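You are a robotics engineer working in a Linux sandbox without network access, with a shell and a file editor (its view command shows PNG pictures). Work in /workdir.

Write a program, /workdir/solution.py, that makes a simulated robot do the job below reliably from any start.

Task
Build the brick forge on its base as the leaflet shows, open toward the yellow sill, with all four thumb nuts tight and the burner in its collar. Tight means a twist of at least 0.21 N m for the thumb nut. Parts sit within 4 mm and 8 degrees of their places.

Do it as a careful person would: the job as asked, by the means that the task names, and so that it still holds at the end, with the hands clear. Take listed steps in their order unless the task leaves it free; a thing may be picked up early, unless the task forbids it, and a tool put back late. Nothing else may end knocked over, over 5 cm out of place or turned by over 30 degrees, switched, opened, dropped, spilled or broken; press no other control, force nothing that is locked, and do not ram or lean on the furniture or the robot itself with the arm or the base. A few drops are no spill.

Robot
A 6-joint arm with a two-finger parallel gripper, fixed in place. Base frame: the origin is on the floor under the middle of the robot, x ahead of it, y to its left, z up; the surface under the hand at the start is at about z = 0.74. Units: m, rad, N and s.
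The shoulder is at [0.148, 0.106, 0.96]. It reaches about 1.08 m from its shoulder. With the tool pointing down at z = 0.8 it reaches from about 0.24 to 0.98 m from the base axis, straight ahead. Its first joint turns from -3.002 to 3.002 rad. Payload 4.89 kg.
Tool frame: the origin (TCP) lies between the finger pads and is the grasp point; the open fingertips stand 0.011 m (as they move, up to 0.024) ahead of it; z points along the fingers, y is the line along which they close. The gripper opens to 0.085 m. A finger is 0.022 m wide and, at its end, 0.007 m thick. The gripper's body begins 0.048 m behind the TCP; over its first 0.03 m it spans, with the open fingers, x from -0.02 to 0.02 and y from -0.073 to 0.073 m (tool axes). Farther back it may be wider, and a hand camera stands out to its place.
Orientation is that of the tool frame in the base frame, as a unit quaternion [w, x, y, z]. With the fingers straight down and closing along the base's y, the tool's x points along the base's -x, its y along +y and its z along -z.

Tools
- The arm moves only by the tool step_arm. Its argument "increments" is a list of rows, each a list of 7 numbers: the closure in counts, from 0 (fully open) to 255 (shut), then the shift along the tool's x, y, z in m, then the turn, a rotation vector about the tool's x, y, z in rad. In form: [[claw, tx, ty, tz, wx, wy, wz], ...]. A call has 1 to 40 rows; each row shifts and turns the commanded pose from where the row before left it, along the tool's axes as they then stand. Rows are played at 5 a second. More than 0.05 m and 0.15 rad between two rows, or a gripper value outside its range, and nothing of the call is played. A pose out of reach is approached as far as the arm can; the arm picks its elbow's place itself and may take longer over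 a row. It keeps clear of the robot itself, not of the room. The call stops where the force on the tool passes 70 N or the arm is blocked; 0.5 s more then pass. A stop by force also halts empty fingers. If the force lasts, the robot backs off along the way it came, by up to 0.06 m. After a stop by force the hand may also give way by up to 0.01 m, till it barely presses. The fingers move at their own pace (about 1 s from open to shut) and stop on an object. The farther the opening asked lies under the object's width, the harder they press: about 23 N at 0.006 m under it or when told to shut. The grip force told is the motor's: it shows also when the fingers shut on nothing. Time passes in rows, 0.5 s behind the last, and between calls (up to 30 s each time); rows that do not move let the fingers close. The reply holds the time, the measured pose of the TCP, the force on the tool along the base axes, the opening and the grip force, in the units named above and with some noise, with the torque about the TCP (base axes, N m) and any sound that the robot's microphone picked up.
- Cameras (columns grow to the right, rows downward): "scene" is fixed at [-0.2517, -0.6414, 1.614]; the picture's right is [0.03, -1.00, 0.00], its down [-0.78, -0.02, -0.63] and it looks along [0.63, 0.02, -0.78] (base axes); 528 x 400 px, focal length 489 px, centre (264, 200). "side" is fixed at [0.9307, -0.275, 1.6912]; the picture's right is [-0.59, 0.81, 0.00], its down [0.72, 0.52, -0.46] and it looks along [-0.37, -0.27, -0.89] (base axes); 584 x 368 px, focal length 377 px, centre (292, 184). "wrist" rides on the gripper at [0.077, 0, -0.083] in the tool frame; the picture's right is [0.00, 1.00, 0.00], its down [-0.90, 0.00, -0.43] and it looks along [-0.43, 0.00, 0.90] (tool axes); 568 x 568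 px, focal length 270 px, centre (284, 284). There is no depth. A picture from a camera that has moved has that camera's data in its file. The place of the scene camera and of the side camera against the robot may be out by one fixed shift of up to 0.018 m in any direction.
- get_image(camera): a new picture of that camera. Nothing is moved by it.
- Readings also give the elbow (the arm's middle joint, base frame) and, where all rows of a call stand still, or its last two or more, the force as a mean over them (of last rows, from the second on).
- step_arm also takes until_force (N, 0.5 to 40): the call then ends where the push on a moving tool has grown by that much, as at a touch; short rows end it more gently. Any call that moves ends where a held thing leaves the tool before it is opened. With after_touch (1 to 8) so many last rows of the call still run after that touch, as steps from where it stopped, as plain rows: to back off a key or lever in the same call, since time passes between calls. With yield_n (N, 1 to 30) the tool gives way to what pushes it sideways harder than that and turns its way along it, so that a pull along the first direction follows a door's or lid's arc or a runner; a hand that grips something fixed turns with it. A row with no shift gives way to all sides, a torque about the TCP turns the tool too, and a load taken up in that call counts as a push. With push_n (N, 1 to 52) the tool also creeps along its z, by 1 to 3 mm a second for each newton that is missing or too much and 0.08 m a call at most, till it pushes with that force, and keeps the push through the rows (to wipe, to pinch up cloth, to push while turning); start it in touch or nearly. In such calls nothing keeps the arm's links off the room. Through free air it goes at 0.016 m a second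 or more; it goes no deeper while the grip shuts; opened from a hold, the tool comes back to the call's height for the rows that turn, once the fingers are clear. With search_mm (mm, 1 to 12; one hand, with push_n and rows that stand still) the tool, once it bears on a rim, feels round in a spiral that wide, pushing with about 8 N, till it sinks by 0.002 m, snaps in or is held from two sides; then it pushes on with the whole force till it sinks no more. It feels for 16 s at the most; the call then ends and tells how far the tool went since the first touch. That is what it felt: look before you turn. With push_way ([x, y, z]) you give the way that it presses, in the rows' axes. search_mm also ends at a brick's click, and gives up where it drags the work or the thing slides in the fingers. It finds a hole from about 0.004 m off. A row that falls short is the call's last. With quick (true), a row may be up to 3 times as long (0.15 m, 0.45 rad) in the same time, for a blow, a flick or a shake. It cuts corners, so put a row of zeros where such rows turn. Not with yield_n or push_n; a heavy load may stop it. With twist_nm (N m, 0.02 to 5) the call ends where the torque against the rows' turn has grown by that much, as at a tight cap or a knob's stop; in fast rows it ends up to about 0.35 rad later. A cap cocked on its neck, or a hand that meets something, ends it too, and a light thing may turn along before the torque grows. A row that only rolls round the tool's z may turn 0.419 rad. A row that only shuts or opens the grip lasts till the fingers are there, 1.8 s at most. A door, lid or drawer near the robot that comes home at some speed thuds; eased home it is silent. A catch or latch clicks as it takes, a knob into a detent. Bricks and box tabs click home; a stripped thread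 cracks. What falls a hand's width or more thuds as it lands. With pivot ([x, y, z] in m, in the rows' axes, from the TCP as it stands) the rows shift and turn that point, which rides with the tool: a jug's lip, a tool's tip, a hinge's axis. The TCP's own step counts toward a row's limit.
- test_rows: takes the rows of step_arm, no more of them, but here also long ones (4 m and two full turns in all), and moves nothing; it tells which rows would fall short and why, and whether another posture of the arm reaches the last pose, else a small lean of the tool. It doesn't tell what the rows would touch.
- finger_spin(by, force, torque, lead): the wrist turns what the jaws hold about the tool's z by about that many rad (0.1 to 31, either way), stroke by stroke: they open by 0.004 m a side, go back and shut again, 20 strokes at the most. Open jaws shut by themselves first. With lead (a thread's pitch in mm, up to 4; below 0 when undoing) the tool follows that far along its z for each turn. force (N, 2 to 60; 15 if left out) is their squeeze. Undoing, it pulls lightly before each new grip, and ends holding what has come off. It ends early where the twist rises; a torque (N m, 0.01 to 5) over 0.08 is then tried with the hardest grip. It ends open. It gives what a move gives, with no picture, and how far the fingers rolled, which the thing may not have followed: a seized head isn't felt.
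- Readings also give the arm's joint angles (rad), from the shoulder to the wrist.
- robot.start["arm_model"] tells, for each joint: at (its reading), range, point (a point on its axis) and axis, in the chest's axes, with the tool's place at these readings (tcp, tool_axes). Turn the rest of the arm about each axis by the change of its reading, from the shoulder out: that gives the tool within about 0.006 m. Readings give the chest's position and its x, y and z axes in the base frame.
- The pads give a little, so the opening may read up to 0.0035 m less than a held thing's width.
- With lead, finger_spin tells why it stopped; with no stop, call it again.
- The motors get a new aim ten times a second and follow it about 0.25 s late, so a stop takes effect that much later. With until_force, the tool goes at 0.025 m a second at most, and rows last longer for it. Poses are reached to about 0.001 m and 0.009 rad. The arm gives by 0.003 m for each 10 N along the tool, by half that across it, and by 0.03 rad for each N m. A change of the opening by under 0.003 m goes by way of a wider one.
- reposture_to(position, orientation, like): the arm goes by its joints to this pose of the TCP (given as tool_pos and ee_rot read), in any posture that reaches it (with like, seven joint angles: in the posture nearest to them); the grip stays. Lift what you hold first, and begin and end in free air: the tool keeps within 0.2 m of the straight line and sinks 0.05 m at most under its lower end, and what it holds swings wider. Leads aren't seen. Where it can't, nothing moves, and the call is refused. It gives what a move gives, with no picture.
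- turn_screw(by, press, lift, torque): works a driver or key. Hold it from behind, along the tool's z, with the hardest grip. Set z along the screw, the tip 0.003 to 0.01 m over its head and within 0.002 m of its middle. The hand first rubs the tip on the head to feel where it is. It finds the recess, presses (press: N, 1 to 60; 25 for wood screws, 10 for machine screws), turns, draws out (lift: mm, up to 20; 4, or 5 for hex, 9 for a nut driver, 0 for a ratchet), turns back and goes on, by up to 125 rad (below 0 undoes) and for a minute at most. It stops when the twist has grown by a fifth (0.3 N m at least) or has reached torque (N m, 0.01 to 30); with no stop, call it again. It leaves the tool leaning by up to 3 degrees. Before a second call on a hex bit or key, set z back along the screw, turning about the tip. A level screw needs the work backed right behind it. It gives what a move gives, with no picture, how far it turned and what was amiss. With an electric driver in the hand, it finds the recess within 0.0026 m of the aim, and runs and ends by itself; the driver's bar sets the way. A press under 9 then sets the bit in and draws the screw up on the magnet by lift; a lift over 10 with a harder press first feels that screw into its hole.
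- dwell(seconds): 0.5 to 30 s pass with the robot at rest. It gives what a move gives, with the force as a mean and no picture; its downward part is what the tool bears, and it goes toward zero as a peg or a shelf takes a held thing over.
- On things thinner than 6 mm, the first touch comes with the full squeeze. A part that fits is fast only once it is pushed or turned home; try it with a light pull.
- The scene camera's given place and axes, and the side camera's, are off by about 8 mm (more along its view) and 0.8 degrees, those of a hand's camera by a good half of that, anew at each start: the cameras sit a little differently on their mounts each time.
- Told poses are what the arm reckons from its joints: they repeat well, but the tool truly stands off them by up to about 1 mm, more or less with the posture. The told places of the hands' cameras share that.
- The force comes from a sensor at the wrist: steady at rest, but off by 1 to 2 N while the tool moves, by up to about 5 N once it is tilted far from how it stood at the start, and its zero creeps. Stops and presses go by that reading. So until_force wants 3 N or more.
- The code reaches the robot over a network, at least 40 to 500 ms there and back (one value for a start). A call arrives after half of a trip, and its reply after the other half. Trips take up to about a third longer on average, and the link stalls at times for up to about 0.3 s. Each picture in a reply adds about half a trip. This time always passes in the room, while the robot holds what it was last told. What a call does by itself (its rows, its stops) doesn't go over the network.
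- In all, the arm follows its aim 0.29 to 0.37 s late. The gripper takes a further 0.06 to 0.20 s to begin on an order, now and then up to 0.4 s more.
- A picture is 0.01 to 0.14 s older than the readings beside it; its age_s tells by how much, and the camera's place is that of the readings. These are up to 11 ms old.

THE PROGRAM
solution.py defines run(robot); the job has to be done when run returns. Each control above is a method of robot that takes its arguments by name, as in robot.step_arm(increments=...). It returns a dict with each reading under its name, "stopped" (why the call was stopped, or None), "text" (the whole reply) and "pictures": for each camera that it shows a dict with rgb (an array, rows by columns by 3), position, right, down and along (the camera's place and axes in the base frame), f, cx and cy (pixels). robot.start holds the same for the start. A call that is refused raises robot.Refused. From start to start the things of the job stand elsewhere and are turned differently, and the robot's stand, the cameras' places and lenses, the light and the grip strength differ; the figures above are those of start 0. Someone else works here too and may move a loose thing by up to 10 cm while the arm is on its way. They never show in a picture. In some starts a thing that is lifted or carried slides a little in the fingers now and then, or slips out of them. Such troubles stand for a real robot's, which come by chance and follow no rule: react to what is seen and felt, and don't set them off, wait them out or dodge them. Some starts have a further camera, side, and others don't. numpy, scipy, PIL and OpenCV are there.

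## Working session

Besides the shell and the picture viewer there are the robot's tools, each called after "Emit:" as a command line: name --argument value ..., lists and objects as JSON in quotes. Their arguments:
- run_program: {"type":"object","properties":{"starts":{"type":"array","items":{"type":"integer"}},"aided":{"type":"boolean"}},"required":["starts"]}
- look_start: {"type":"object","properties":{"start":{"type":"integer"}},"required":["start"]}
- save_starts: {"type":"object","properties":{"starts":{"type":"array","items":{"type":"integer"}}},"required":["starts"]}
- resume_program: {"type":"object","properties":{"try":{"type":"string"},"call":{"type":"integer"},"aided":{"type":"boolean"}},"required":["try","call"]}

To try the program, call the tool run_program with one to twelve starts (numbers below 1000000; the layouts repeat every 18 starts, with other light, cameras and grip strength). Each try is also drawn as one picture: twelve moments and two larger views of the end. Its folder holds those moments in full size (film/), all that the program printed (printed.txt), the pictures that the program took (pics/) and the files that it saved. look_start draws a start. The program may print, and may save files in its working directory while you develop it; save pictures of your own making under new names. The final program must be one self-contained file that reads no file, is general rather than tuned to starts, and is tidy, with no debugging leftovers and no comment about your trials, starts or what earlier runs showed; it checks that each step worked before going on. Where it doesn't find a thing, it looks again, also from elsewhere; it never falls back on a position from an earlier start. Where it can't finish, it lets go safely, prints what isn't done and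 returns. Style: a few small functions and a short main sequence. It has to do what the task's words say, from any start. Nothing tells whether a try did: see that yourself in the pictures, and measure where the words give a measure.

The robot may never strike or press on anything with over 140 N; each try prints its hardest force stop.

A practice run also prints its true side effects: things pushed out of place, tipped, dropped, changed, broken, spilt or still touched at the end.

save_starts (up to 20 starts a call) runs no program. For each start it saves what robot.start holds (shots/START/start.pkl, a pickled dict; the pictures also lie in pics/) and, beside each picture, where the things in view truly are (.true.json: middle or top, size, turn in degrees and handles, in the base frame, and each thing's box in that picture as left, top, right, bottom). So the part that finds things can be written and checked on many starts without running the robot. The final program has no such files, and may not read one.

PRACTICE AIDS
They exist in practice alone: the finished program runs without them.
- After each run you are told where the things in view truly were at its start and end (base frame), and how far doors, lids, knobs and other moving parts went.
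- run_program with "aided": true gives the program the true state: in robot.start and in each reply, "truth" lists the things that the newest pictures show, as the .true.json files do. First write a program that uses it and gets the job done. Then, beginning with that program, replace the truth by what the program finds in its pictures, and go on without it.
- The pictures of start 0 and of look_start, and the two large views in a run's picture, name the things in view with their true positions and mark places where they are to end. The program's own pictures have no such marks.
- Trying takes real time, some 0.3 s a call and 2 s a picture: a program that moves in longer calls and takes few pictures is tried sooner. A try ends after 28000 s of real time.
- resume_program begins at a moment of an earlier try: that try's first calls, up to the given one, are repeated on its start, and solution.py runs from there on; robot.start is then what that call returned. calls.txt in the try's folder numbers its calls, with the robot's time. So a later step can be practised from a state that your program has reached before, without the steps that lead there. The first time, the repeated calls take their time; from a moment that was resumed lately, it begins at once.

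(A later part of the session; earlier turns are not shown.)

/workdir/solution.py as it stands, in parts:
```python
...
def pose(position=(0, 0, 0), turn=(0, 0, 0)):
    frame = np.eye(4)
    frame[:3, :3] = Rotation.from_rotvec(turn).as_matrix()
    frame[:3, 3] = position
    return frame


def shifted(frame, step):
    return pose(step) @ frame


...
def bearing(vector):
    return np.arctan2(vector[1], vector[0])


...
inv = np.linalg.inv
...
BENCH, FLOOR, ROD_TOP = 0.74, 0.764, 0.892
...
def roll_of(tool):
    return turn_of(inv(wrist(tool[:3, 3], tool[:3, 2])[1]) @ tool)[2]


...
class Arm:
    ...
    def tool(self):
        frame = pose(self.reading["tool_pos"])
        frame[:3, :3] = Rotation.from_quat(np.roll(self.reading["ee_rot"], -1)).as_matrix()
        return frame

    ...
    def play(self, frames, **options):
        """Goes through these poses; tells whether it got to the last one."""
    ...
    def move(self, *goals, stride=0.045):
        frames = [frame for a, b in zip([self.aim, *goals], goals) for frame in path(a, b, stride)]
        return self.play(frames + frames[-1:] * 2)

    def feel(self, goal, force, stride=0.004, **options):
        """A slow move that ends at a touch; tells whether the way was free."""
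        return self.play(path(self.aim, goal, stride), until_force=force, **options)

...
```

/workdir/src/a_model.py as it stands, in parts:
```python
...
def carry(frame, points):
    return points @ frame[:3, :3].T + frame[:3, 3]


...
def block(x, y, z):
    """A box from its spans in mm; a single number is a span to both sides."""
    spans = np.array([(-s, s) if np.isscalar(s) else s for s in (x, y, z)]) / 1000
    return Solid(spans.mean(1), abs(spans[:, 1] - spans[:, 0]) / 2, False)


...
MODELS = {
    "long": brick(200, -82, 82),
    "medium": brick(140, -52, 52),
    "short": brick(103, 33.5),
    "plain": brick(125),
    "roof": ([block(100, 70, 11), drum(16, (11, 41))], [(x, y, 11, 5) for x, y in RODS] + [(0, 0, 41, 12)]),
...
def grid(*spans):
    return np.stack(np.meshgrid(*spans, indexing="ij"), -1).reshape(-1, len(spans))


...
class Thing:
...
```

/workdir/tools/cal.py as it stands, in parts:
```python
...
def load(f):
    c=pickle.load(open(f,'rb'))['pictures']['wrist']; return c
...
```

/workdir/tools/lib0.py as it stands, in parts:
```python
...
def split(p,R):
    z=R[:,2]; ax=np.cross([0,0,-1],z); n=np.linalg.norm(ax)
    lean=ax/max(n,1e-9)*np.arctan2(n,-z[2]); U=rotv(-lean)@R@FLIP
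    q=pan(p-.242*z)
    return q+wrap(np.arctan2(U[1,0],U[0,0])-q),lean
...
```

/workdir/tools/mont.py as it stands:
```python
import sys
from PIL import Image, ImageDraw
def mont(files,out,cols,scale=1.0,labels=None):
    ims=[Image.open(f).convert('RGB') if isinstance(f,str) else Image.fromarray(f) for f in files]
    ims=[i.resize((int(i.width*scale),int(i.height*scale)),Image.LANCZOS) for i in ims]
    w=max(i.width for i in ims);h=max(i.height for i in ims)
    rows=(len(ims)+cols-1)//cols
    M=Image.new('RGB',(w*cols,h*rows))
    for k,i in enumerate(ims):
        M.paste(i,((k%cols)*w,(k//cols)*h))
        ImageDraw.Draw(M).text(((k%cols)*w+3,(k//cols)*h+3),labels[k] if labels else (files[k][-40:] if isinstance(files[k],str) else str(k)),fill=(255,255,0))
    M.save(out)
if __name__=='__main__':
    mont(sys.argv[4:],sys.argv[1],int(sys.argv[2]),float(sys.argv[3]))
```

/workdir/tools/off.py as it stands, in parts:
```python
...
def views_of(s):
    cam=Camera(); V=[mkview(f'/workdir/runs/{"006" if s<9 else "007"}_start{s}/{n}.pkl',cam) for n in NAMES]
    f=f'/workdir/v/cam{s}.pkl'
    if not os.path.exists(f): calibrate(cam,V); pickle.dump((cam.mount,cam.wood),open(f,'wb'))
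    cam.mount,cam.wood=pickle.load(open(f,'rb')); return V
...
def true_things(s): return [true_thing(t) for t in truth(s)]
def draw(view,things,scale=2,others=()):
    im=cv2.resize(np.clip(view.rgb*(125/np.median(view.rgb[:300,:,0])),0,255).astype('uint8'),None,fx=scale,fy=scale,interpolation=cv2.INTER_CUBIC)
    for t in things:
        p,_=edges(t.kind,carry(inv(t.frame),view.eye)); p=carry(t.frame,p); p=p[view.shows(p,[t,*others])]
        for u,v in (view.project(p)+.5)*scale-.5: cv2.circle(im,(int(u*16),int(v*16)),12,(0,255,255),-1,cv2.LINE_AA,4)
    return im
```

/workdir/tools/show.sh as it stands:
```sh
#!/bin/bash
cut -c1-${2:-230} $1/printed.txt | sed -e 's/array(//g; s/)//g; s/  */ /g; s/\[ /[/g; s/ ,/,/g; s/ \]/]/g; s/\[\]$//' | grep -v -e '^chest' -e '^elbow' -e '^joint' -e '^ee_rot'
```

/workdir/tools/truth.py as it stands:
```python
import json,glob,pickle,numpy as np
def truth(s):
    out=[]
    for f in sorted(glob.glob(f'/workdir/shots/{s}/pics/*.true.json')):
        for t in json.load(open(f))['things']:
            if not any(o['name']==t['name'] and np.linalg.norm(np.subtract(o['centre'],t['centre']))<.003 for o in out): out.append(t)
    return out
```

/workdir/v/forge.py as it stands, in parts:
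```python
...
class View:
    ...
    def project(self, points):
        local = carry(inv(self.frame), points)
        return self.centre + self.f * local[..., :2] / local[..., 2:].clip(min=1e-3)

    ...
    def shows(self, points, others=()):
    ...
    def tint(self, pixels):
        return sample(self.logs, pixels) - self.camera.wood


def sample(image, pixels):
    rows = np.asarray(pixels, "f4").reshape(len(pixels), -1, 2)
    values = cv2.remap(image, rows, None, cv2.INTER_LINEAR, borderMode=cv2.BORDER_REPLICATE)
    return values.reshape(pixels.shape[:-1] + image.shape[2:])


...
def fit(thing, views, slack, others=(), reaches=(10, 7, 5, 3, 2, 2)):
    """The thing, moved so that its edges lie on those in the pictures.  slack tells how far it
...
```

```bash
cd /workdir; cat runs/014_start3/printed.txt | cut -c1-260; echo; tools/show.sh runs/013_start3 200 | grep -E '^[0-9]| in |seat|after|^ \[' | head -90
```

```text
depth 0.02 [  0.1  -1.  -20.6] [ 0.03  0.61 -0.2 ]
X 1.7:-0.4 1.7:-0.3 2.3:-1.2 0.1:0.2 0.0:2.2 -0.2:5.8 -0.2:5.6 0.3:1.0
Y 0.3:-0.4 0.7:-3.2 0.7:-4.1 -0.1:0.3 -1.7:0.9 -1.8:2.6 -1.8:2.6 -0.6:-0.4
0 0 False [  0.4   0.1 -30.1] [([0.618, 0.018, 0.886], 1)]
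1 0 True [  0.7   0.1 -36. ] [([0.618, 0.018, 0.88], 0)]
-1 0 False [ -0.1  -0.1 -20.3] [([0.618, 0.018, 0.896], 0)]
0 1 False [  0.2   0.4 -19.9] [([0.618, 0.018, 0.896], 0)]
0 -1 False [  0.   -0.2 -20.9] [([0.618, 0.018, 0.895], 0)]
depth 0.045 [ -0.5  -0.2 -35.1] [ 0.19 -0.6  21.39]
X -0.5:-2.7 -0.2:-5.2 -0.1:-6.8 -0.1:0.9 -0.2:5.5 -0.2:7.8 -0.1:7.3 -0.1:0.0
Y -0.1:0.4 0.2:-2.6 0.3:-3.8 -0.1:1.8 -0.3:5.6 -0.9:5.3 -1.2:5.4 -0.8:0.2

0 long 7.194375720252619 0.052 0.052
 in True [-0.4 0.7 3.6] [0.6821, -0.065, 0.8087] F [2.6, 0.0, -0.3] T [-0.16, -0.16, -0.01] w 0.0359 27.3 False 
 seat False [0.682, -0.065, 0.8044] F [-0.1, 0.8, 1.1] T [-0.14, -0.08, -0.01] w 0.0359 26.7 True 
 after: base ([0.3, 0.3, -0.1], [0.1, -0., -0.] 0.85 part ([-0.2, 1.2, 1.], [0.9, -0.2, -0.1] 0.99
1 short 4.563911276913728 0.052 0.052
 in True [-0.3 -0. 5.1] [0.6183, 0.0173, 0.8056] F [0.0, 0.7, -0.4] T [-0.1, 0.0, 0.01] w 0.0359 26.5 False 
 seat False [0.6188, 0.0173, 0.7999] F [-0.5, 0.4, 0.6] T [-0.06, -0.08, 0.01] w 0.0359 26.8 True 
 after: base ([0., -0.1, -0.2], [-0.1, -0.1, 0.] 0.83 part ([-0.8, 0.2, 2.5], [0., -1.1, -0.1] 0.95
2 short 4.660248073584366 0.052 0.052
 in True [0.2 0.6 6.7] [0.6051, -0.1457, 0.8065] F [-0.3, 0.4, -0.5] T [-0.06, -0.04, 0.0] w 0.0359 26.6 False 
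 seat False [0.6054, -0.1455, 0.7995] F [0.0, 0.2, 0.9] T [-0.03, -0.02, 0.0] w 0.0359 26.9 True 
 after: base ([-0.1, -0., -0.4], [-0., -0., -0.1] 0.89 part ([-0.2, 0.5, 0.6], [0.1, -0., -0.5] 0.92
3 medium 0.7786470022897722 0.052 0.052
 in False [-0.3 0.4 74.] [0.6355, 0.0161, 0.9009] F [0.5, 0.2, 0.9] T [-0.05, -0.04, 0.0] w 0.0359 26.9 True 
 in False [-0.3 0.4 74.] [0.6355, 0.0161, 0.9009] F [-0.2, 0.6, 1.2] T [-0.07, -0.07, -0.01] w 0.0359 25.8 True 
 in False [-0.3 0.4 74.] [0.6355, 0.0161, 0.9009] F [-0.5, 0.4, 0.7] T [-0.04, -0.12, 0.0] w 0.0359 26.4 True 
 in False [-0.3 0.4 74.] [0.6355, 0.0161, 0.9009] F [0.4, 0.4, 1.0] T [-0.06, -0.01, -0.01] w 0.0359 26.9 True 
 seat False [0.6355, 0.0161, 0.9009] F [0.2, 0.4, 0.5] T [-0.07, -0.05, 0.0] w 0.0359 25.5 True 
 after: base ([0.3, 0.1, 0.6], [0., -0., -0.] 0.63 part ([-2.2, 2.6, -0.1], [-0.3, -0.3, 0.2] 0.11
4 medium 1.1128044691730588 0.052 0.052
 in True [-0.3 1.1 6.5] [0.6231, -0.1474, 0.8326] F [2.8, -0.2, -0.2] T [-0.04, -0.07, 0.02] w 0.0359 27.4 False 
 seat False [0.6232, -0.1475, 0.8259] F [-0.5, 0.3, 0.5] T [-0.01, -0.09, 0.0] w 0.0359 26.8 True 
 after: base ([-0.1, 0.4, 0.1], [-0., -0., 0.1] 0.77 part ([-0.5, 0.9, 0.7], [0.2, 0.1, 0.1] 0.96
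5 plain 1.2879980814602745 0.052 0.052
 in True [0.5 0. 4.6] [0.6831, -0.0685, 0.8324] F [0.3, 1.2, -0.3] T [-0.17, 0.03, 0.01] w 0.0359 26.3 False 
 seat False [0.683, -0.0684, 0.8273] F [-0.4, 0.7, 0.5] T [-0.14, -0.05, 0.0] w 0.0359 26.1 True 
 after: base ([0.1, 1.8, 0.4], [0.1, -0.1, -0.3] 0.62 part ([0., -0.8, 0.9], [-0.4, 0.1, -0.3] 0.75
6 long 1.070248003733922 0.052 0.052
 in False [-0.9 -0. 26.3] [0.6819, -0.0681, 0.8859] F [0.3, 0.9, -1.8] T [-0.06, -0.06, -0.06] w 0.0359 26.4 True 
 in False [-1.1 0.3 25.4] [0.6817, -0.0678, 0.885] F [1.2, 1.1, -2.5] T [-0.11, -0.03, -0.11] w 0.0359 26.9 True 
 in False [-0.8 0.1 19.7] [0.682, -0.068, 0.8793] F [0.4, 1.0, -1.8] T [-0.04, 0.02, -0.03] w 0.0359 26.4 True 
 in False [-1.4 -0.1 12.1] [0.6814, -0.0681, 0.8717] F [1.3, 1.7, -2.4] T [-0.04, -0.08, -0.03] w 0.0359 26.7 True 
 seat False [0.6817, -0.0681, 0.8724] F [0.3, 3.4, -1.6] T [-0.02, -0.05, 0.0] w 0.0359 27.3 True 
 after: base ([-1.2, 0.4, -2.9], [-0., 0.1, 0.] 0.71 part ([-0.8, 0.6, 0.3], [0.2, 0.2, -0.2] 0.99
7 short 1.2224984565354076 0.052 0.052
 in False [-0.2 0.3 43.3] [0.6183, 0.0174, 0.9009] F [0.6, 0.6, -0.4] T [-0.08, 0.04, 0.0] w 0.0359 26.4 True 
 in False [-0.3 -0.4 42.6] [0.6182, 0.0167, 0.9002] F [0.9, 0.6, -0.9] T [-0.1, -0.04, -0.01] w 0.0359 27.0 True 
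 in False [-0.3 -0.3 42.2] [0.6182, 0.0168, 0.8998] F [0.3, 0.2, 0.6] T [-0.05, -0.1, 0.0] w 0.0359 26.8 True 
 in False [0.2 0.4 41.7] [0.6187, 0.0175, 0.8993] F [1.1, 0.4, -1.1] T [-0.08, -0.09, -0.01] w 0.0359 26.6 True 
 seat False [0.6188, 0.0176, 0.8991] F [0.0, 0.0, 0.2] T [-0.05, -0.11, -0.01] w 0.0359 27.0 True 
 after: base ([-0.1, 0., 0.3], [0., -0., 0.] 0.67 part ([3.1, 1.8, -0.2], [-1.1, -1.4, 2.9] 0.2
8 short 1.316461272791427 0.052 0.052
 in False [-0. -0.4 42.3] [0.6053, -0.1449, 0.9007] F [-0.1, -0.5, 0.9] T [-0.04, -0.06, 0.02] w 0.0359 26.9 True 
 in False [-0.3 -0.6 41.5] [0.605, -0.1452, 0.8999] F [-0.7, -0.6, -0.9] T [-0.03, -0.11, 0.01] w 0.0359 26.9 True 
 in False [-0.4 -0.4 41.] [0.605, -0.1449, 0.8994] F [-0.4, -0.2, 0.4] T [-0.03, 0.01, 0.01] w 0.0359 26.9 True 
 in False [-0.6 -0.4 40.2] [0.6048, -0.1449, 0.8986] F [-1.6, 0.8, 0.0] T [-0.09, -0.1, 0.0] w 0.0359 27.3 True 
 seat False [0.6048, -0.1449, 0.8986] F [-0.4, 0.4, 0.3] T [-0.03, 0.0, -0.01] w 0.0359 27.0 True 
 after: base ([-0.2, -1.6, 0.], [-0.1, 0.1, 0.2] 0.61 part ([-0.3, -3.7, 1.], [-0.5, -0.2, 1.4] 0.45
9 roof 0.07422634066149025 0.048 0.048
 in False [-0.4 -0.5 37.7] [0.6293, -0.0662, 0.9482] F [0.4, 0.7, -2.5] T [-0.07, -0.03, -0.04] w 0.0296 27.1 True 
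 in False [-0.5 -0.6 37.7] [0.6293, -0.0662, 0.9482] F [0.5, 0.6, -2.2] T [-0.04, 0.01, 0.0] w 0.0296 27.0 True 
 in False [-0.5 -0.6 37.7] [0.6293, -0.0662, 0.9482] F [0.2, 0.3, -2.2] T [-0.06, -0.04, -0.04] w 0.0296 26.8 True 
 in False [-0.6 -0.5 37.7] [0.6292, -0.0661, 0.9482] F [0.5, 0.4, -2.2] T [-0.05, -0.06, 0.01] w 0.0296 27.2 True 
 seat False [0.6292, -0.0661, 0.9482] F [0.3, 0.1, -2.5] T [-0.02, -0.02, -0.01] w 0.0296 26.8 True 
 after: base ([-0.1, 0.1, 0.2], [-0., -0., -0.] 0.73 part ([0.2, -0.2, 1.3], [0.7, -0.6, 0.9] 0.16
10 nut 0.07820805324992693 0.046 0.046
 after: base ([-2.6, 1.6, 0.1], [0., 0., 0.7] 0.19 part ([0.2, -1.1, 0.2], [0., -0., -0.] 0.14
11 nut 0.17445136951108586 0.046 0.046
 after: base ([3.4, -1.3, -0.2], [0., -0., -0.8] 0.44 part ([3.1, 2.6, 1.6], [0.1, -0., -0.] 0.12
12 nut 0.28477772843280774 0.046 0.046
 after: base ([0.7, -0.7, 0.3], [0., 0., -0.3] 0.77 part ([2.5, -3.8, -0.7], [-0.3, -0.1, -0.] 0.22
13 nut 0.3588127824450143 0.046 0.046
 after: base ([-0.2, 0.2, 0.2], [0., -0., -0.] 0.77 part ([-3.8, -4.1, -0.8], [-0.4, 0.1, 0.] 0.21
14 burner 0.07261856021056261 0.048 0.048
 in False [0.4 -0.7 43.7] [0.6311, -0.0678, 1.0185] F [1.1, 0.9, -0.3] T [-0.23, -0.03, -0.01] w 0.0315 26.2 True 
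 in False [-0. -0.6 43.6] [0.6308, -0.0678, 1.0184] F [0.0, 1.1, -2.1] T [-0.2, -0.08, 0.0] w 0.0315 26.7 True 
 in False [0.1 -0.6 43.5] [0.6309, -0.0678, 1.0183] F [0.3, 0.8, -1.7] T [-0.13, 0.0, -0.02] w 0.0315 26.8 True 
 in False [-0.1 -0.5 43.3] [0.6307, -0.0677, 1.0181] F [0.0, 1.0, -2.1] T [-0.15, -0.05, -0.01] w 0.0315 27.0 True 
 seat False [0.6313, -0.0678, 1.018] F [0.7, 0.9, -0.8] T [-0.18, -0.05, -0.01] w 0.0315 27.1 True 
 after: base ([-0.1, -0.1, 0.3], [-0., -0., -0.] 1.0 part ([0.3, -1., 0.5], [-0.4, -0.6, -0.] 0.32
```

```bash
cd /workdir/tools; cat > t10.py <<'EOF'
from off import *
for s in range(18):
    T=true_things(s); b=T[0].frame; st=pickle.load(open(f'/workdir/shots/{s}/start.pkl','rb')); p=st['pictures']['scene']
    o,a=np.array(p['position']),np.array(p['along']); aim=o+a*(BENCH-o[2])/a[2]
    print(s,b[:2,3],'yaw',round(np.degrees(bearing(b[:3,0]))),'bearing',round(np.degrees(bearing(b[:3,3]))),'aim',aim[:2],round(np.degrees(bearing(aim))),'tool',st['tool_pos'],list(st['pictures']))
EOF
python3 t10.py; cat ../runs/007_start9/solution.py | tail -30
```

```text
0 [ 0.5161 -0.6502] yaw 136 bearing -52 aim [ 0.4585 -0.6186] -53 tool [0.5822, -0.2586, 1.08] ['scene', 'wrist', 'side']
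1 [ 0.4541 -0.6741] yaw -135 bearing -56 aim [ 0.3595 -0.6274] -60 tool [-0.0437, -0.5584, 1.001] ['scene', 'wrist', 'side']
2 [ 0.4699 -0.7052] yaw -136 bearing -56 aim [ 0.395  -0.6115] -57 tool [0.1743, -0.5295, 0.9924] ['scene', 'wrist', 'side']
3 [ 0.63   -0.0659] yaw -95 bearing -6 aim [ 0.5683 -0.0452] -5 tool [0.5064, 0.3335, 1.0905] ['scene', 'wrist', 'side']
4 [ 0.4274 -0.5617] yaw -132 bearing -53 aim [ 0.4077 -0.5669] -54 tool [0.4722, -0.2271, 1.0715] ['scene', 'wrist', 'side']
5 [ 0.4789 -0.4912] yaw -136 bearing -46 aim [ 0.4498 -0.4508] -45 tool [0.4763, -0.1719, 0.9885] ['scene', 'wrist', 'side']
6 [ 0.4976 -0.5813] yaw 48 bearing -49 aim [ 0.4642 -0.5215] -48 tool [0.3821, -0.4034, 0.9961] ['scene', 'wrist', 'side']
7 [ 0.5547 -0.6254] yaw -130 bearing -48 aim [ 0.5183 -0.4901] -43 tool [0.275, -0.4955, 1.0933] ['scene', 'wrist', 'side']
8 [ 0.648 -0.005] yaw -90 bearing 0 aim [0.5928 0.01  ] 1 tool [0.5511, -0.1014, 1.0872] ['scene', 'wrist', 'side']
9 [ 0.4801 -0.6181] yaw -135 bearing -52 aim [ 0.4647 -0.5516] -50 tool [0.0751, -0.5512, 1.0409] ['scene', 'wrist', 'side']
10 [ 0.5107 -0.5854] yaw -130 bearing -49 aim [ 0.4372 -0.4696] -47 tool [0.4465, -0.4061, 1.0607] ['scene', 'wrist', 'side']
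11 [ 0.687  -0.1142] yaw -91 bearing -9 aim [ 0.6084 -0.1062] -10 tool [0.5552, 0.1305, 1.0178] ['scene', 'wrist', 'side']
12 [ 0.4853 -0.6498] yaw -133 bearing -53 aim [ 0.4493 -0.5856] -53 tool [0.4306, -0.4421, 1.0125] ['scene', 'wrist', 'side']
13 [ 0.4355 -0.6483] yaw 122 bearing -56 aim [ 0.3617 -0.5317] -56 tool [0.4738, -0.3985, 1.046] ['scene', 'wrist', 'side']
14 [ 0.4916 -0.5645] yaw -139 bearing -49 aim [ 0.3874 -0.4666] -50 tool [0.462, -0.1855, 1.0393] ['scene', 'wrist', 'side']
15 [ 0.3841 -0.6031] yaw -135 bearing -58 aim [ 0.3167 -0.5465] -60 tool [0.2799, -0.3783, 1.0621] ['scene', 'wrist', 'side']
16 [ 0.4582 -0.5489] yaw -134 bearing -50 aim [ 0.4761 -0.5321] -48 tool [0.2112, -0.449, 1.0846] ['scene', 'wrist', 'side']
17 [ 0.649  -0.0551] yaw -85 bearing -5 aim [ 0.6104 -0.0339] -3 tool [0.4948, -0.0484, 1.0311] ['scene', 'wrist', 'side']
            s.last=s.r.step_arm(increments=rows[i:i+40],**kw)
            if s.last['stopped']: break
        err=np.array(s.last['tool_pos'])-p
        if s.last['stopped'] or np.linalg.norm(err)>.008:
            s.sync()
            if s.verbose: print(s.last['text'].replace('\n',' | ')[:700])
        else: s.p,s.R=p,R
        if s.verbose: print('go',p,'err',err,s.last['stopped'],s.last['wrist_force'],'t',s.last['time'])
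        return s.last
    def fix(s,p,R=None):
        R=s.R if R is None else R
        s.go(p,R,still=1); s.sync(); return s.go(p,R,still=1)
    def grip(s,claw,n=1):
        s.claw=claw; s.last=s.r.step_arm(increments=[[claw,0,0,0,0,0,0]]*n); print('grip',claw,s.last['width'],s.last['gripper_force']); return s.last
    def pic(s,name,cam='wrist'):
        r=s.r.get_image(camera=cam); r['pose']=(s.last['tool_pos'],s.last['ee_rot'],s.last['width']); pickle.dump(r,open(name+'.pkl','wb')); Image.fromarray(r['pictures'][cam]['rgb']).save(name+'.png'); return r
def run(robot):
    a=Arm(robot); a.verbose=False
    c=robot.start['pictures']['scene']; p=np.array(c['position']); al=np.array(c['along']); A=p+al*(0.74-p[2])/al[2]
    h=np.arctan2(A[1],A[0]-.06); v=np.array([np.cos(h),np.sin(h),0])
    a.go([*a.p[:2],1.14])
    a.go(A-v*0.1+[0,0,0.42],down(h),still=1); r=a.pic('first')
    b=[t for t in r['truth'] if t['name']=='forge base'][0]
    B=np.array([*b['centre'][:2],0.74]); h=np.arctan2(B[1],B[0]-.06)
    h=np.radians(b['yaw'])+np.pi/2*np.round((h-np.radians(b['yaw']))/(np.pi/2)); h=wrap(h)
    v=np.array([np.cos(h),np.sin(h),0]); u=np.array([v[1],-v[0],0]); z=np.array([0,0,1.])
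    for i,(uu,vv) in enumerate([(0,-.02),(-.33,-.02),(-.33,-.2),(0,-.2),(.33,-.2),(.33,-.02)]):
        a.go(B+u*uu+v*vv+z*.33,down(h),still=1); a.pic('sur%d'%i)
    for i,(yaw,tilt,uu,vv,zz) in enumerate([(1.3,-.35,.04,-.06,.27),(1.3,0,-.02,.03,.21),(-1.3,0.35,.13,0.03,.21),(0,0,0,.03,.21)]):
        a.go(B+u*uu+v*vv+z*zz,down(h+yaw,tilt),still=1); a.pic('cal%d'%i)
```

```bash
cd /workdir; cat > tools/exp5.py <<'EOF'
def run(robot):
    arm=Arm(robot); arm.claw=255; T0=arm.tool; rod=np.array([.5739,-.4703,0])
    def nut():
        t=[t for t in robot.get_image(camera='wrist')['truth'] if 'nut' in t['name'] and t['centre'][2]>.85][0]; return np.array(t['centre']),t['tilt']
    def F(n=3):
        arm.play([arm.aim]*n); r=arm.reading; return np.array(r.get('mean force',r['wrist_force']))
    c,t=nut(); print(c,t,T0[:3,3],roll_of(T0)); P=shifted(T0,(rod-c)*(1,1,0))
    for dx,dy in [(0,0),(1,0),(-1,0),(0,2),(0,-2),(3,0),(-3,0),(0,4.5)]:
        Q=shifted(P,np.array([dx,dy,0])*.001); arm.move(shifted(Q,.004*Z)); arm.move(shifted(Q,-.006*Z)); a=arm.tool[:3,3]
        ok=arm.feel(shifted(Q,-.022*Z),4,.001); b=arm.tool[:3,3]; print((dx,dy),ok,'from',(a-P[:3,3])*1000,'to',(b-P[:3,3])*1000,F(),nut(),arm.reading['text'].split('\n')[-1][:60])
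        if (dx,dy) in [(0,0),(3,0),(0,2)]:
            C=arm.aim.copy(); out=[]
            for d in (X,-X,Y,-Y):
                arm.play([shifted(C,.0025*d)]*2); f=F(); out.append(f'{((arm.tool-P)[:3,3]@abs(d)*1000):.1f}:{f@abs(d):.1f}')
            arm.move(C); print('   probe',out,nut())
        ok=arm.feel(shifted(arm.aim,.006*Z),4,.001); print('   pull free',ok)
    arm.move(shifted(P,.004*Z)); arm.move(shifted(P,-.006*Z)); arm.feel(shifted(P,-.022*Z),4,.001)
    for k in range(4):
        C=shifted(arm.aim,-.0008*Z); ax=pose(rod)
        arm.play([ax@pose(-.0002*(i+1)/6*Z,-.7*(i+1)/6*Z)@inv(ax)@C for i in range(6)]); f=F(); C=arm.aim.copy(); z=arm.tool[2,3]
        ok=arm.feel(shifted(C,.004*Z),4,.001); print('turn',k,roll_of(arm.tool),f,arm.reading['torque'],z,'pull free',ok,arm.tool[2,3],nut())
        if ok: arm.feel(shifted(C,-.004*Z),4,.001)
EOF
cat src/[a-z]_*.py tools/expbase.py tools/exp5.py > solution.py
```

```text
(no output)
```

Emit:
resume_program --try "013_start5" --call 220 --aided true

```text
start 5: the program ran to its end; ended at 540 s after 98 calls; force stops 0; side effects: thumb nut is still touched; picture: runs/016_start5/film.png
truly, at the start (base frame, m): forge base middle [0.472, -0.484, 0.816], turned -136.0 degrees; long brick middle [0.769, -0.325, 0.765], turned -45.0 degrees; short brick middle [0.316, -0.364, 0.756], turned 50.0 degrees; short brick middle [0.156, -0.549, 0.756], turned -112.0 degrees; medium brick middle [0.686, -0.489, 0.764], turned -133.0 degrees; medium brick middle [0.742, -0.394, 0.765], turned -44.0 degrees; plain brick middle [0.083, -0.786, 0.756], turned -41.0 degrees; long brick middle [0.576, -0.203, 0.763], turned 144.0 degrees; short brick middle [0.576, -0.324, 0.765], turned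 -44.0 degrees; short brick middle [0.441, -0.246, 0.756], turned -142.0 degrees; forge roof middle [0.363, -0.774, 0.785], turned -135.0 degrees; gas burner middle [0.261, -0.729, 0.81], turned 150.0 degrees; thumb nut middle [0.658, -0.41, 0.757], turned 86.0 degrees; thumb nut middle [0.924, -0.245, 0.748], turned 135.0 degrees; thumb nut middle [0.496, -0.269, 0.748], turned -42.0 degrees; thumb nut middle [0.843, -0.197, 0.748], turned -58.0 degrees
truly, at the end (base frame, m): forge base middle [0.472, -0.483, 0.816], turned -135.0 degrees; long brick middle [0.515, -0.527, 0.844], turned -135.0 degrees; short brick middle [0.408, -0.535, 0.844], turned -46.0 degrees; short brick middle [0.407, -0.535, 0.78], turned -46.0 degrees; medium brick middle [0.538, -0.433, 0.812], turned -45.0 degrees; medium brick middle [0.42, -0.548, 0.812], turned -46.0 degrees; plain brick middle [0.515, -0.526, 0.812], turned -136.0 degrees; long brick middle [0.515, -0.528, 0.78], turned 45.0 degrees; short brick middle [0.524, -0.419, 0.78], turned -45.0 degrees; short brick middle [0.524, -0.419, 0.844], turned -45.0 degrees; forge roof middle [0.479, -0.491, 0.886], turned -135.0 degrees; gas burner middle [0.261, -0.729, 0.81], turned 150.0 degrees; thumb nut middle [0.658, -0.41, 0.757], turned 86.0 degrees; thumb nut middle [0.924, -0.245, 0.748], turned 135.0 degrees; thumb nut middle [0.496, -0.269, 0.748], turned -42.0 degrees; thumb nut middle [0.574, -0.47, 0.897], turned 109.0 degrees
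[ 0.573 -0.467  0.914] 1 [ 0.5734 -0.4684  0.9312] 0.1187323546513573
(0, 0) False from [ 0.1  0.2 -6. ] to [ -0.1   0.3 -16.4] [-0.29  0.18  0.72] (array([ 0.574, -0.47 ,  0.898]), 0) chest axes: [[1.0, 0.0, 0.0], [0.0, 1.0, 0.0], [0.0, 0.0, 1.
   probe ['0.0:-6.1', '-0.1:5.7', '0.4:-6.5', '0.2:4.9'] (array([ 0.574, -0.47 ,  0.898]), 0)
   pull free False
(1, 0) False from [ 1.2  0.1 -5.6] to [  0.3  -0.  -15.5] [ 0.01  0.   -0.72] (array([ 0.574, -0.47 ,  0.9  ]), 0) chest axes: [[1.0, 0.0, 0.0], [0.0, 1.0, 0.0], [0.0, 0.0, 1.
   pull free True
(-1, 0) False from [-1.3 -0.6 -5.2] to [ -0.5  -0.  -15.6] [ 0.52 -0.16 -0.22] (array([ 0.573, -0.471,  0.9  ]), 0) chest axes: [[1.0, 0.0, 0.0], [0.0, 1.0, 0.0], [0.0, 0.0, 1.
   pull free True
(0, 2) False from [-0.4  1.6 -5.1] to [ -0.6   2.  -13.4] [ 0.39 -0.51  0.97] (array([ 0.573, -0.468,  0.901]), 0) chest axes: [[1.0, 0.0, 0.0], [0.0, 1.0, 0.0], [0.0, 0.0, 1.
   probe ['2.8:-0.2', '-2.8:0.2', '4.1:0.3', '0.1:0.3'] (array([ 0.573, -0.469,  0.901]), 0)
   pull free True
(0, -2) False from [ 0.3 -1.9 -5.8] to [  0.2  -2.7 -13.4] [ 0.3  -0.39  0.81] (array([ 0.574, -0.473,  0.901]), 1) chest axes: [[1.0, 0.0, 0.0], [0.0, 1.0, 0.0], [0.0, 0.0, 1.
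   pull free True
(3, 0) False from [ 3.2  0.3 -6.3] to [  3.2   0.1 -13.3] [ 0.04 -0.23  0.51] (array([ 0.577, -0.47 ,  0.901]), 0) chest axes: [[1.0, 0.0, 0.0], [0.0, 1.0, 0.0], [0.0, 0.0, 1.
   probe ['5.3:-0.4', '1.1:0.2', '3.0:0.4', '-2.4:0.7'] (array([ 0.577, -0.471,  0.901]), 0)
   pull free True
(-3, 0) False from [-2.7  0.2 -6.2] to [ -3.1   0.4 -13.3] [-0.15 -0.23  0.1 ] (array([ 0.571, -0.47 ,  0.901]), 0) chest axes: [[1.0, 0.0, 0.0], [0.0, 1.0, 0.0], [0.0, 0.0, 1.
   pull free True
(0, 4.5) False from [ 0.5  4.5 -6. ] to [  0.4   4.4 -13.3] [-0.13 -0.28  0.53] (array([ 0.574, -0.466,  0.901]), 0) chest axes: [[1.0, 0.0, 0.0], [0.0, 1.0, 0.0], [0.0, 0.0, 1.
   pull free True
turn 0 0.810221887823689 [0.06 3.42 0.43] [0.03, -0.01, 0.01] 0.9146 pull free False 0.9146 (array([ 0.574, -0.47 ,  0.898]), 0)
turn 1 1.5098703143968537 [-0.47  3.37  0.22] [0.01, -0.03, 0.04] 0.9143 pull free False 0.9143 (array([ 0.574, -0.47 ,  0.897]), 0)
turn 2 2.212275469661925 [-0.38  0.52  0.12] [0.04, -0.01, 0.01] 0.9145 pull free False 0.9145 (array([ 0.574, -0.47 ,  0.897]), 0)
turn 3 2.9170745182176026 [0.46 1.3  0.14] [-0.03, 0.05, 0.0] 0.9142 pull free False 0.9142 (array([ 0.574, -0.47 ,  0.897]), 0)
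```

```bash
cd /workdir
cd tools; cat > t11.py <<'EOF'
from off import *
from PIL import Image
ims=[]
for s in map(int,sys.argv[1:]):
    V=views_of(s)[:7]; T=true_things(s); b=T[0].frame; h=bearing(b[:3,0]); h+=np.pi/2*np.round((bearing(b[:3,3])-h)/(np.pi/2))
    B=pose([*b[:2,3],BENCH+.009],h*Z); P=carry(B,grid(np.arange(.5,-.55,-.004),np.arange(.8,-.8,-.004),[0])); shape=(263,400)
    tints=[];cols=[]
    for v in V:
        px=v.project(P).reshape(*shape,2); ok=v.shows(P).reshape(shape); t=v.tint(px); t[~ok]=np.nan; tints.append(t); c=sample(v.rgb,px).astype('f4'); c[~ok]=np.nan; cols.append(c)
    t=np.nanmedian(tints,0); c=np.nan_to_num(np.nanmedian(cols,0))
    g=t[...,0]<-.3; g[:70]=0; g[:,:80]=0; g[:,320:]=0; g[200:]=0; w=V[1].tint(np.array([[284.,40]]))
    print(s,'mat',np.median(t[g],0),t[g].std(0),'wood',V[0].camera.wood)
    ims.append(np.hstack([np.clip(c*1.4,0,255),np.clip(np.nan_to_num(np.dstack([t[...,0]*200+128,t[...,1]*200+128,t[...,2]*80+128])),0,255)]).astype('uint8'))
Image.fromarray(np.vstack([np.hstack(ims[i:i+2]) for i in range(0,min(len(ims),6),2)])).save('/workdir/v/g.png')
EOF
python3 t11.py 0 1 3 13 14 17 2 4 5 6 7 8 9 10 11 12 15 16 2>/dev/null
```

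```text
0 mat [-0.4212  0.0513 -0.1233] [0.0328 0.0207 0.1742] wood [0.2035 0.1374 4.7367]
1 mat [-0.4059  0.0543 -0.1765] [0.0313 0.0168 0.1674] wood [0.2733 0.1324 4.6756]
3 mat [-0.3937  0.0446 -0.0482] [0.0291 0.0154 0.2182] wood [0.2893 0.1715 4.5913]
13 mat [-0.3967  0.048  -0.046 ] [0.0273 0.0131 0.1749] wood [0.2752 0.2096 4.7227]
14 mat [-0.3724  0.0445 -0.0255] [0.0225 0.012  0.1592] wood [0.3449 0.2098 4.6583]
17 mat [-0.414   0.0676 -0.0607] [0.0298 0.0729 0.2095] wood [0.3025 0.2078 4.3582]
2 mat [-0.3917  0.0473  0.1197] [0.0243 0.0157 0.1424] wood [0.2958 0.2218 4.6162]
4 mat [-0.4221  0.0413 -0.176 ] [0.0386 0.0377 0.2026] wood [0.2969 0.2515 4.5319]
5 mat [-0.4131  0.0659 -0.0811] [0.0299 0.0266 0.2104] wood [0.2325 0.1407 4.6357]
6 mat [-0.3815  0.0708 -0.0722] [0.0252 0.0262 0.1908] wood [0.2828 0.156  4.5544]
7 mat [-0.3872  0.0621  0.0681] [0.0283 0.0236 0.1711] wood [0.2706 0.2122 4.8322]
8 mat [-0.4121  0.0413 -0.0314] [0.0304 0.0209 0.1677] wood [0.2658 0.1583 4.4352]
9 mat [-0.4131  0.0304 -0.0095] [0.029  0.0135 0.167 ] wood [0.2802 0.1552 4.5563]
10 mat [-0.4074  0.0606 -0.0851] [0.0302 0.0271 0.2217] wood [0.2819 0.1614 4.4879]
11 mat [-0.4155  0.0441 -0.1333] [0.0319 0.028  0.2132] wood [0.2449 0.1637 4.6018]
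12 mat [-0.4107  0.0543 -0.0758] [0.0372 0.0255 0.2717] wood [0.3027 0.2386 4.5469]
15 mat [-0.4078  0.0536 -0.0949] [0.0334 0.0306 0.2381] wood [0.2851 0.2178 4.6962]
16 mat [-0.4301  0.0215  0.0016] [0.0342 0.0183 0.1984] wood [0.2666 0.2265 4.2663]
```

View /workdir/v/g.png

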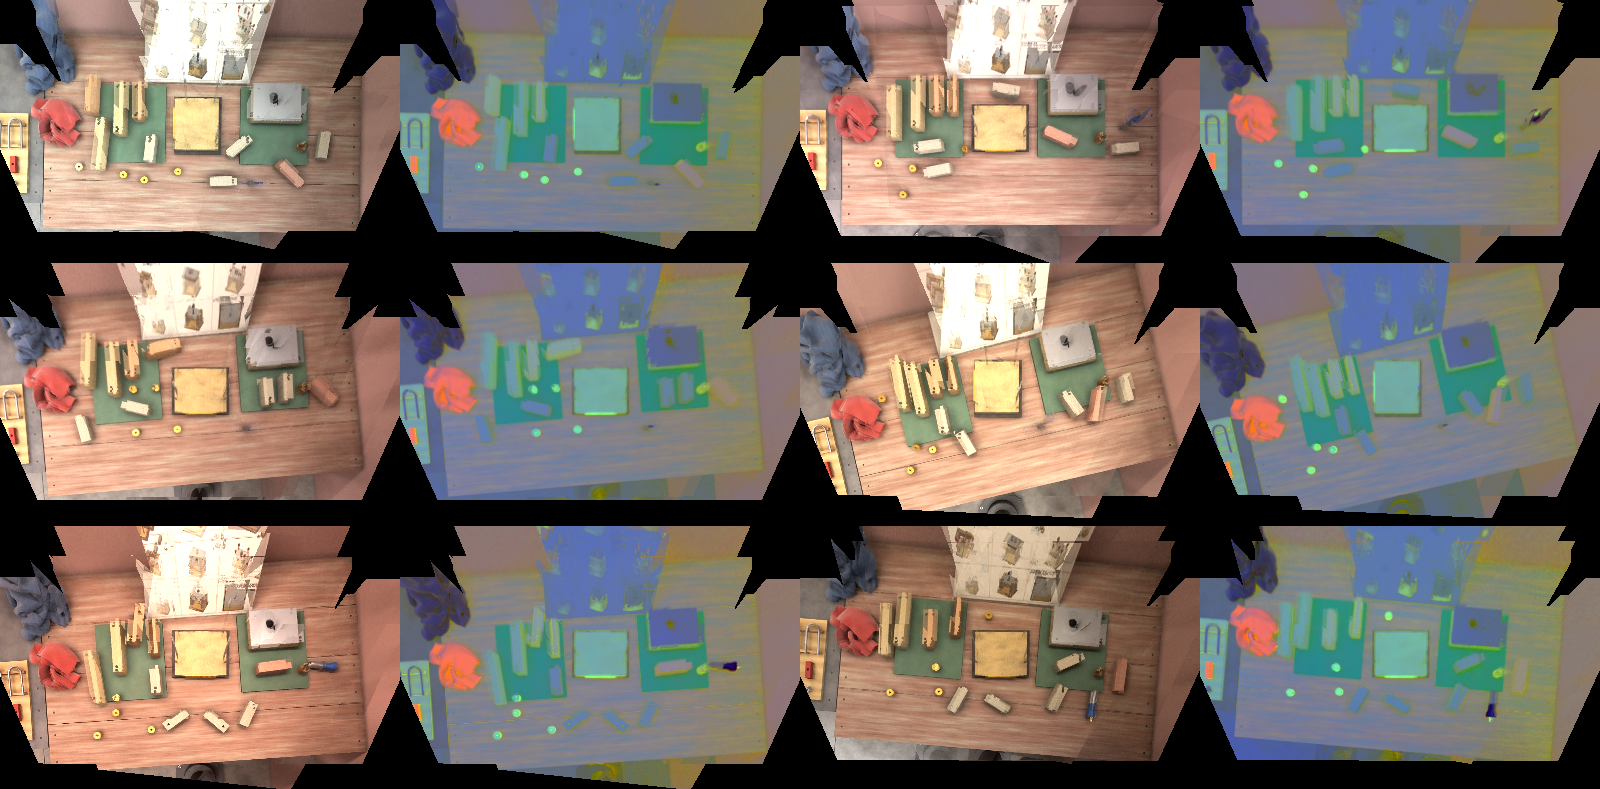

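```bash
cd /workdir/tools; cat > t12.py <<'EOF'
from off import *
from PIL import Image
ims=[]
for s in map(int,sys.argv[1:]):
    V=views_of(s); T=true_things(s); b=T[0].frame; h=bearing(b[:3,0]); h+=np.pi/2*np.round((bearing(b[:3,3])-h)/(np.pi/2))
    MODELS['leaflet']=([block(1,210,(0,297))],[])
    B=pose([*b[:2,3],BENCH],h*Z); t0=time.time()
    c=[fit(Thing('leaflet',B@pose((v,u,0),y*Z)@pose(turn=np.radians(30)*Y)),[V[0],V[1]],[.02,.03,.005,.01,.05,.1],reaches=(20,14,10,7,5,3,2)) for v in(.17,.21,.25) for u in(-.04,0,.04) for y in (-.17,0,.17)]
    t=max(c,key=lambda t:t.support); r=inv(B)@t.frame
    print(s,round(time.time()-t0,1),r[:3,3],np.degrees(Rotation.from_matrix(r[:3,:3]).as_euler('ZYX')),np.round(sorted([x.support for x in c])[-8:],2))
    ims+=[draw(V[0],[t],1),draw(V[1],[t],1)]
Image.fromarray(np.vstack([np.hstack(ims[i:i+2]) for i in range(0,4,2)])).save('/workdir/v/g.png')
EOF
python3 t12.py 0 1 3 13 14 17  2>/dev/null
```

```text
0 0.9 [0.1781 0.0116 0.0006] [-1.5578 29.4451 -0.492 ] [0.68 0.7  0.71 0.82 0.9  0.98 0.98 0.99]
1 0.9 [0.1939 0.0008 0.0043] [ 0.2839 28.7069  0.1033] [0.76 0.82 0.83 0.87 0.88 0.92 0.95 0.95]
3 1.0 [0.2161 0.0223 0.0058] [ 6.7475 29.1239  1.2344] [0.8  0.82 0.83 0.99 0.99 0.99 1.   1.  ]
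13 1.0 [0.178  0.0379 0.0052] [15.3137 30.109   0.6175] [0.57 0.6  0.6  0.65 0.66 0.89 0.96 0.96]
14 0.9 [0.145  0.0053 0.0049] [ 5.028  30.4087  0.9497] [0.52 0.54 0.55 0.72 0.88 0.89 0.94 0.95]
17 0.9 [ 0.2028 -0.0166  0.0076] [-9.4228 25.1743 -3.6739] [0.8  0.81 0.94 0.96 0.96 1.   1.   1.  ]
```

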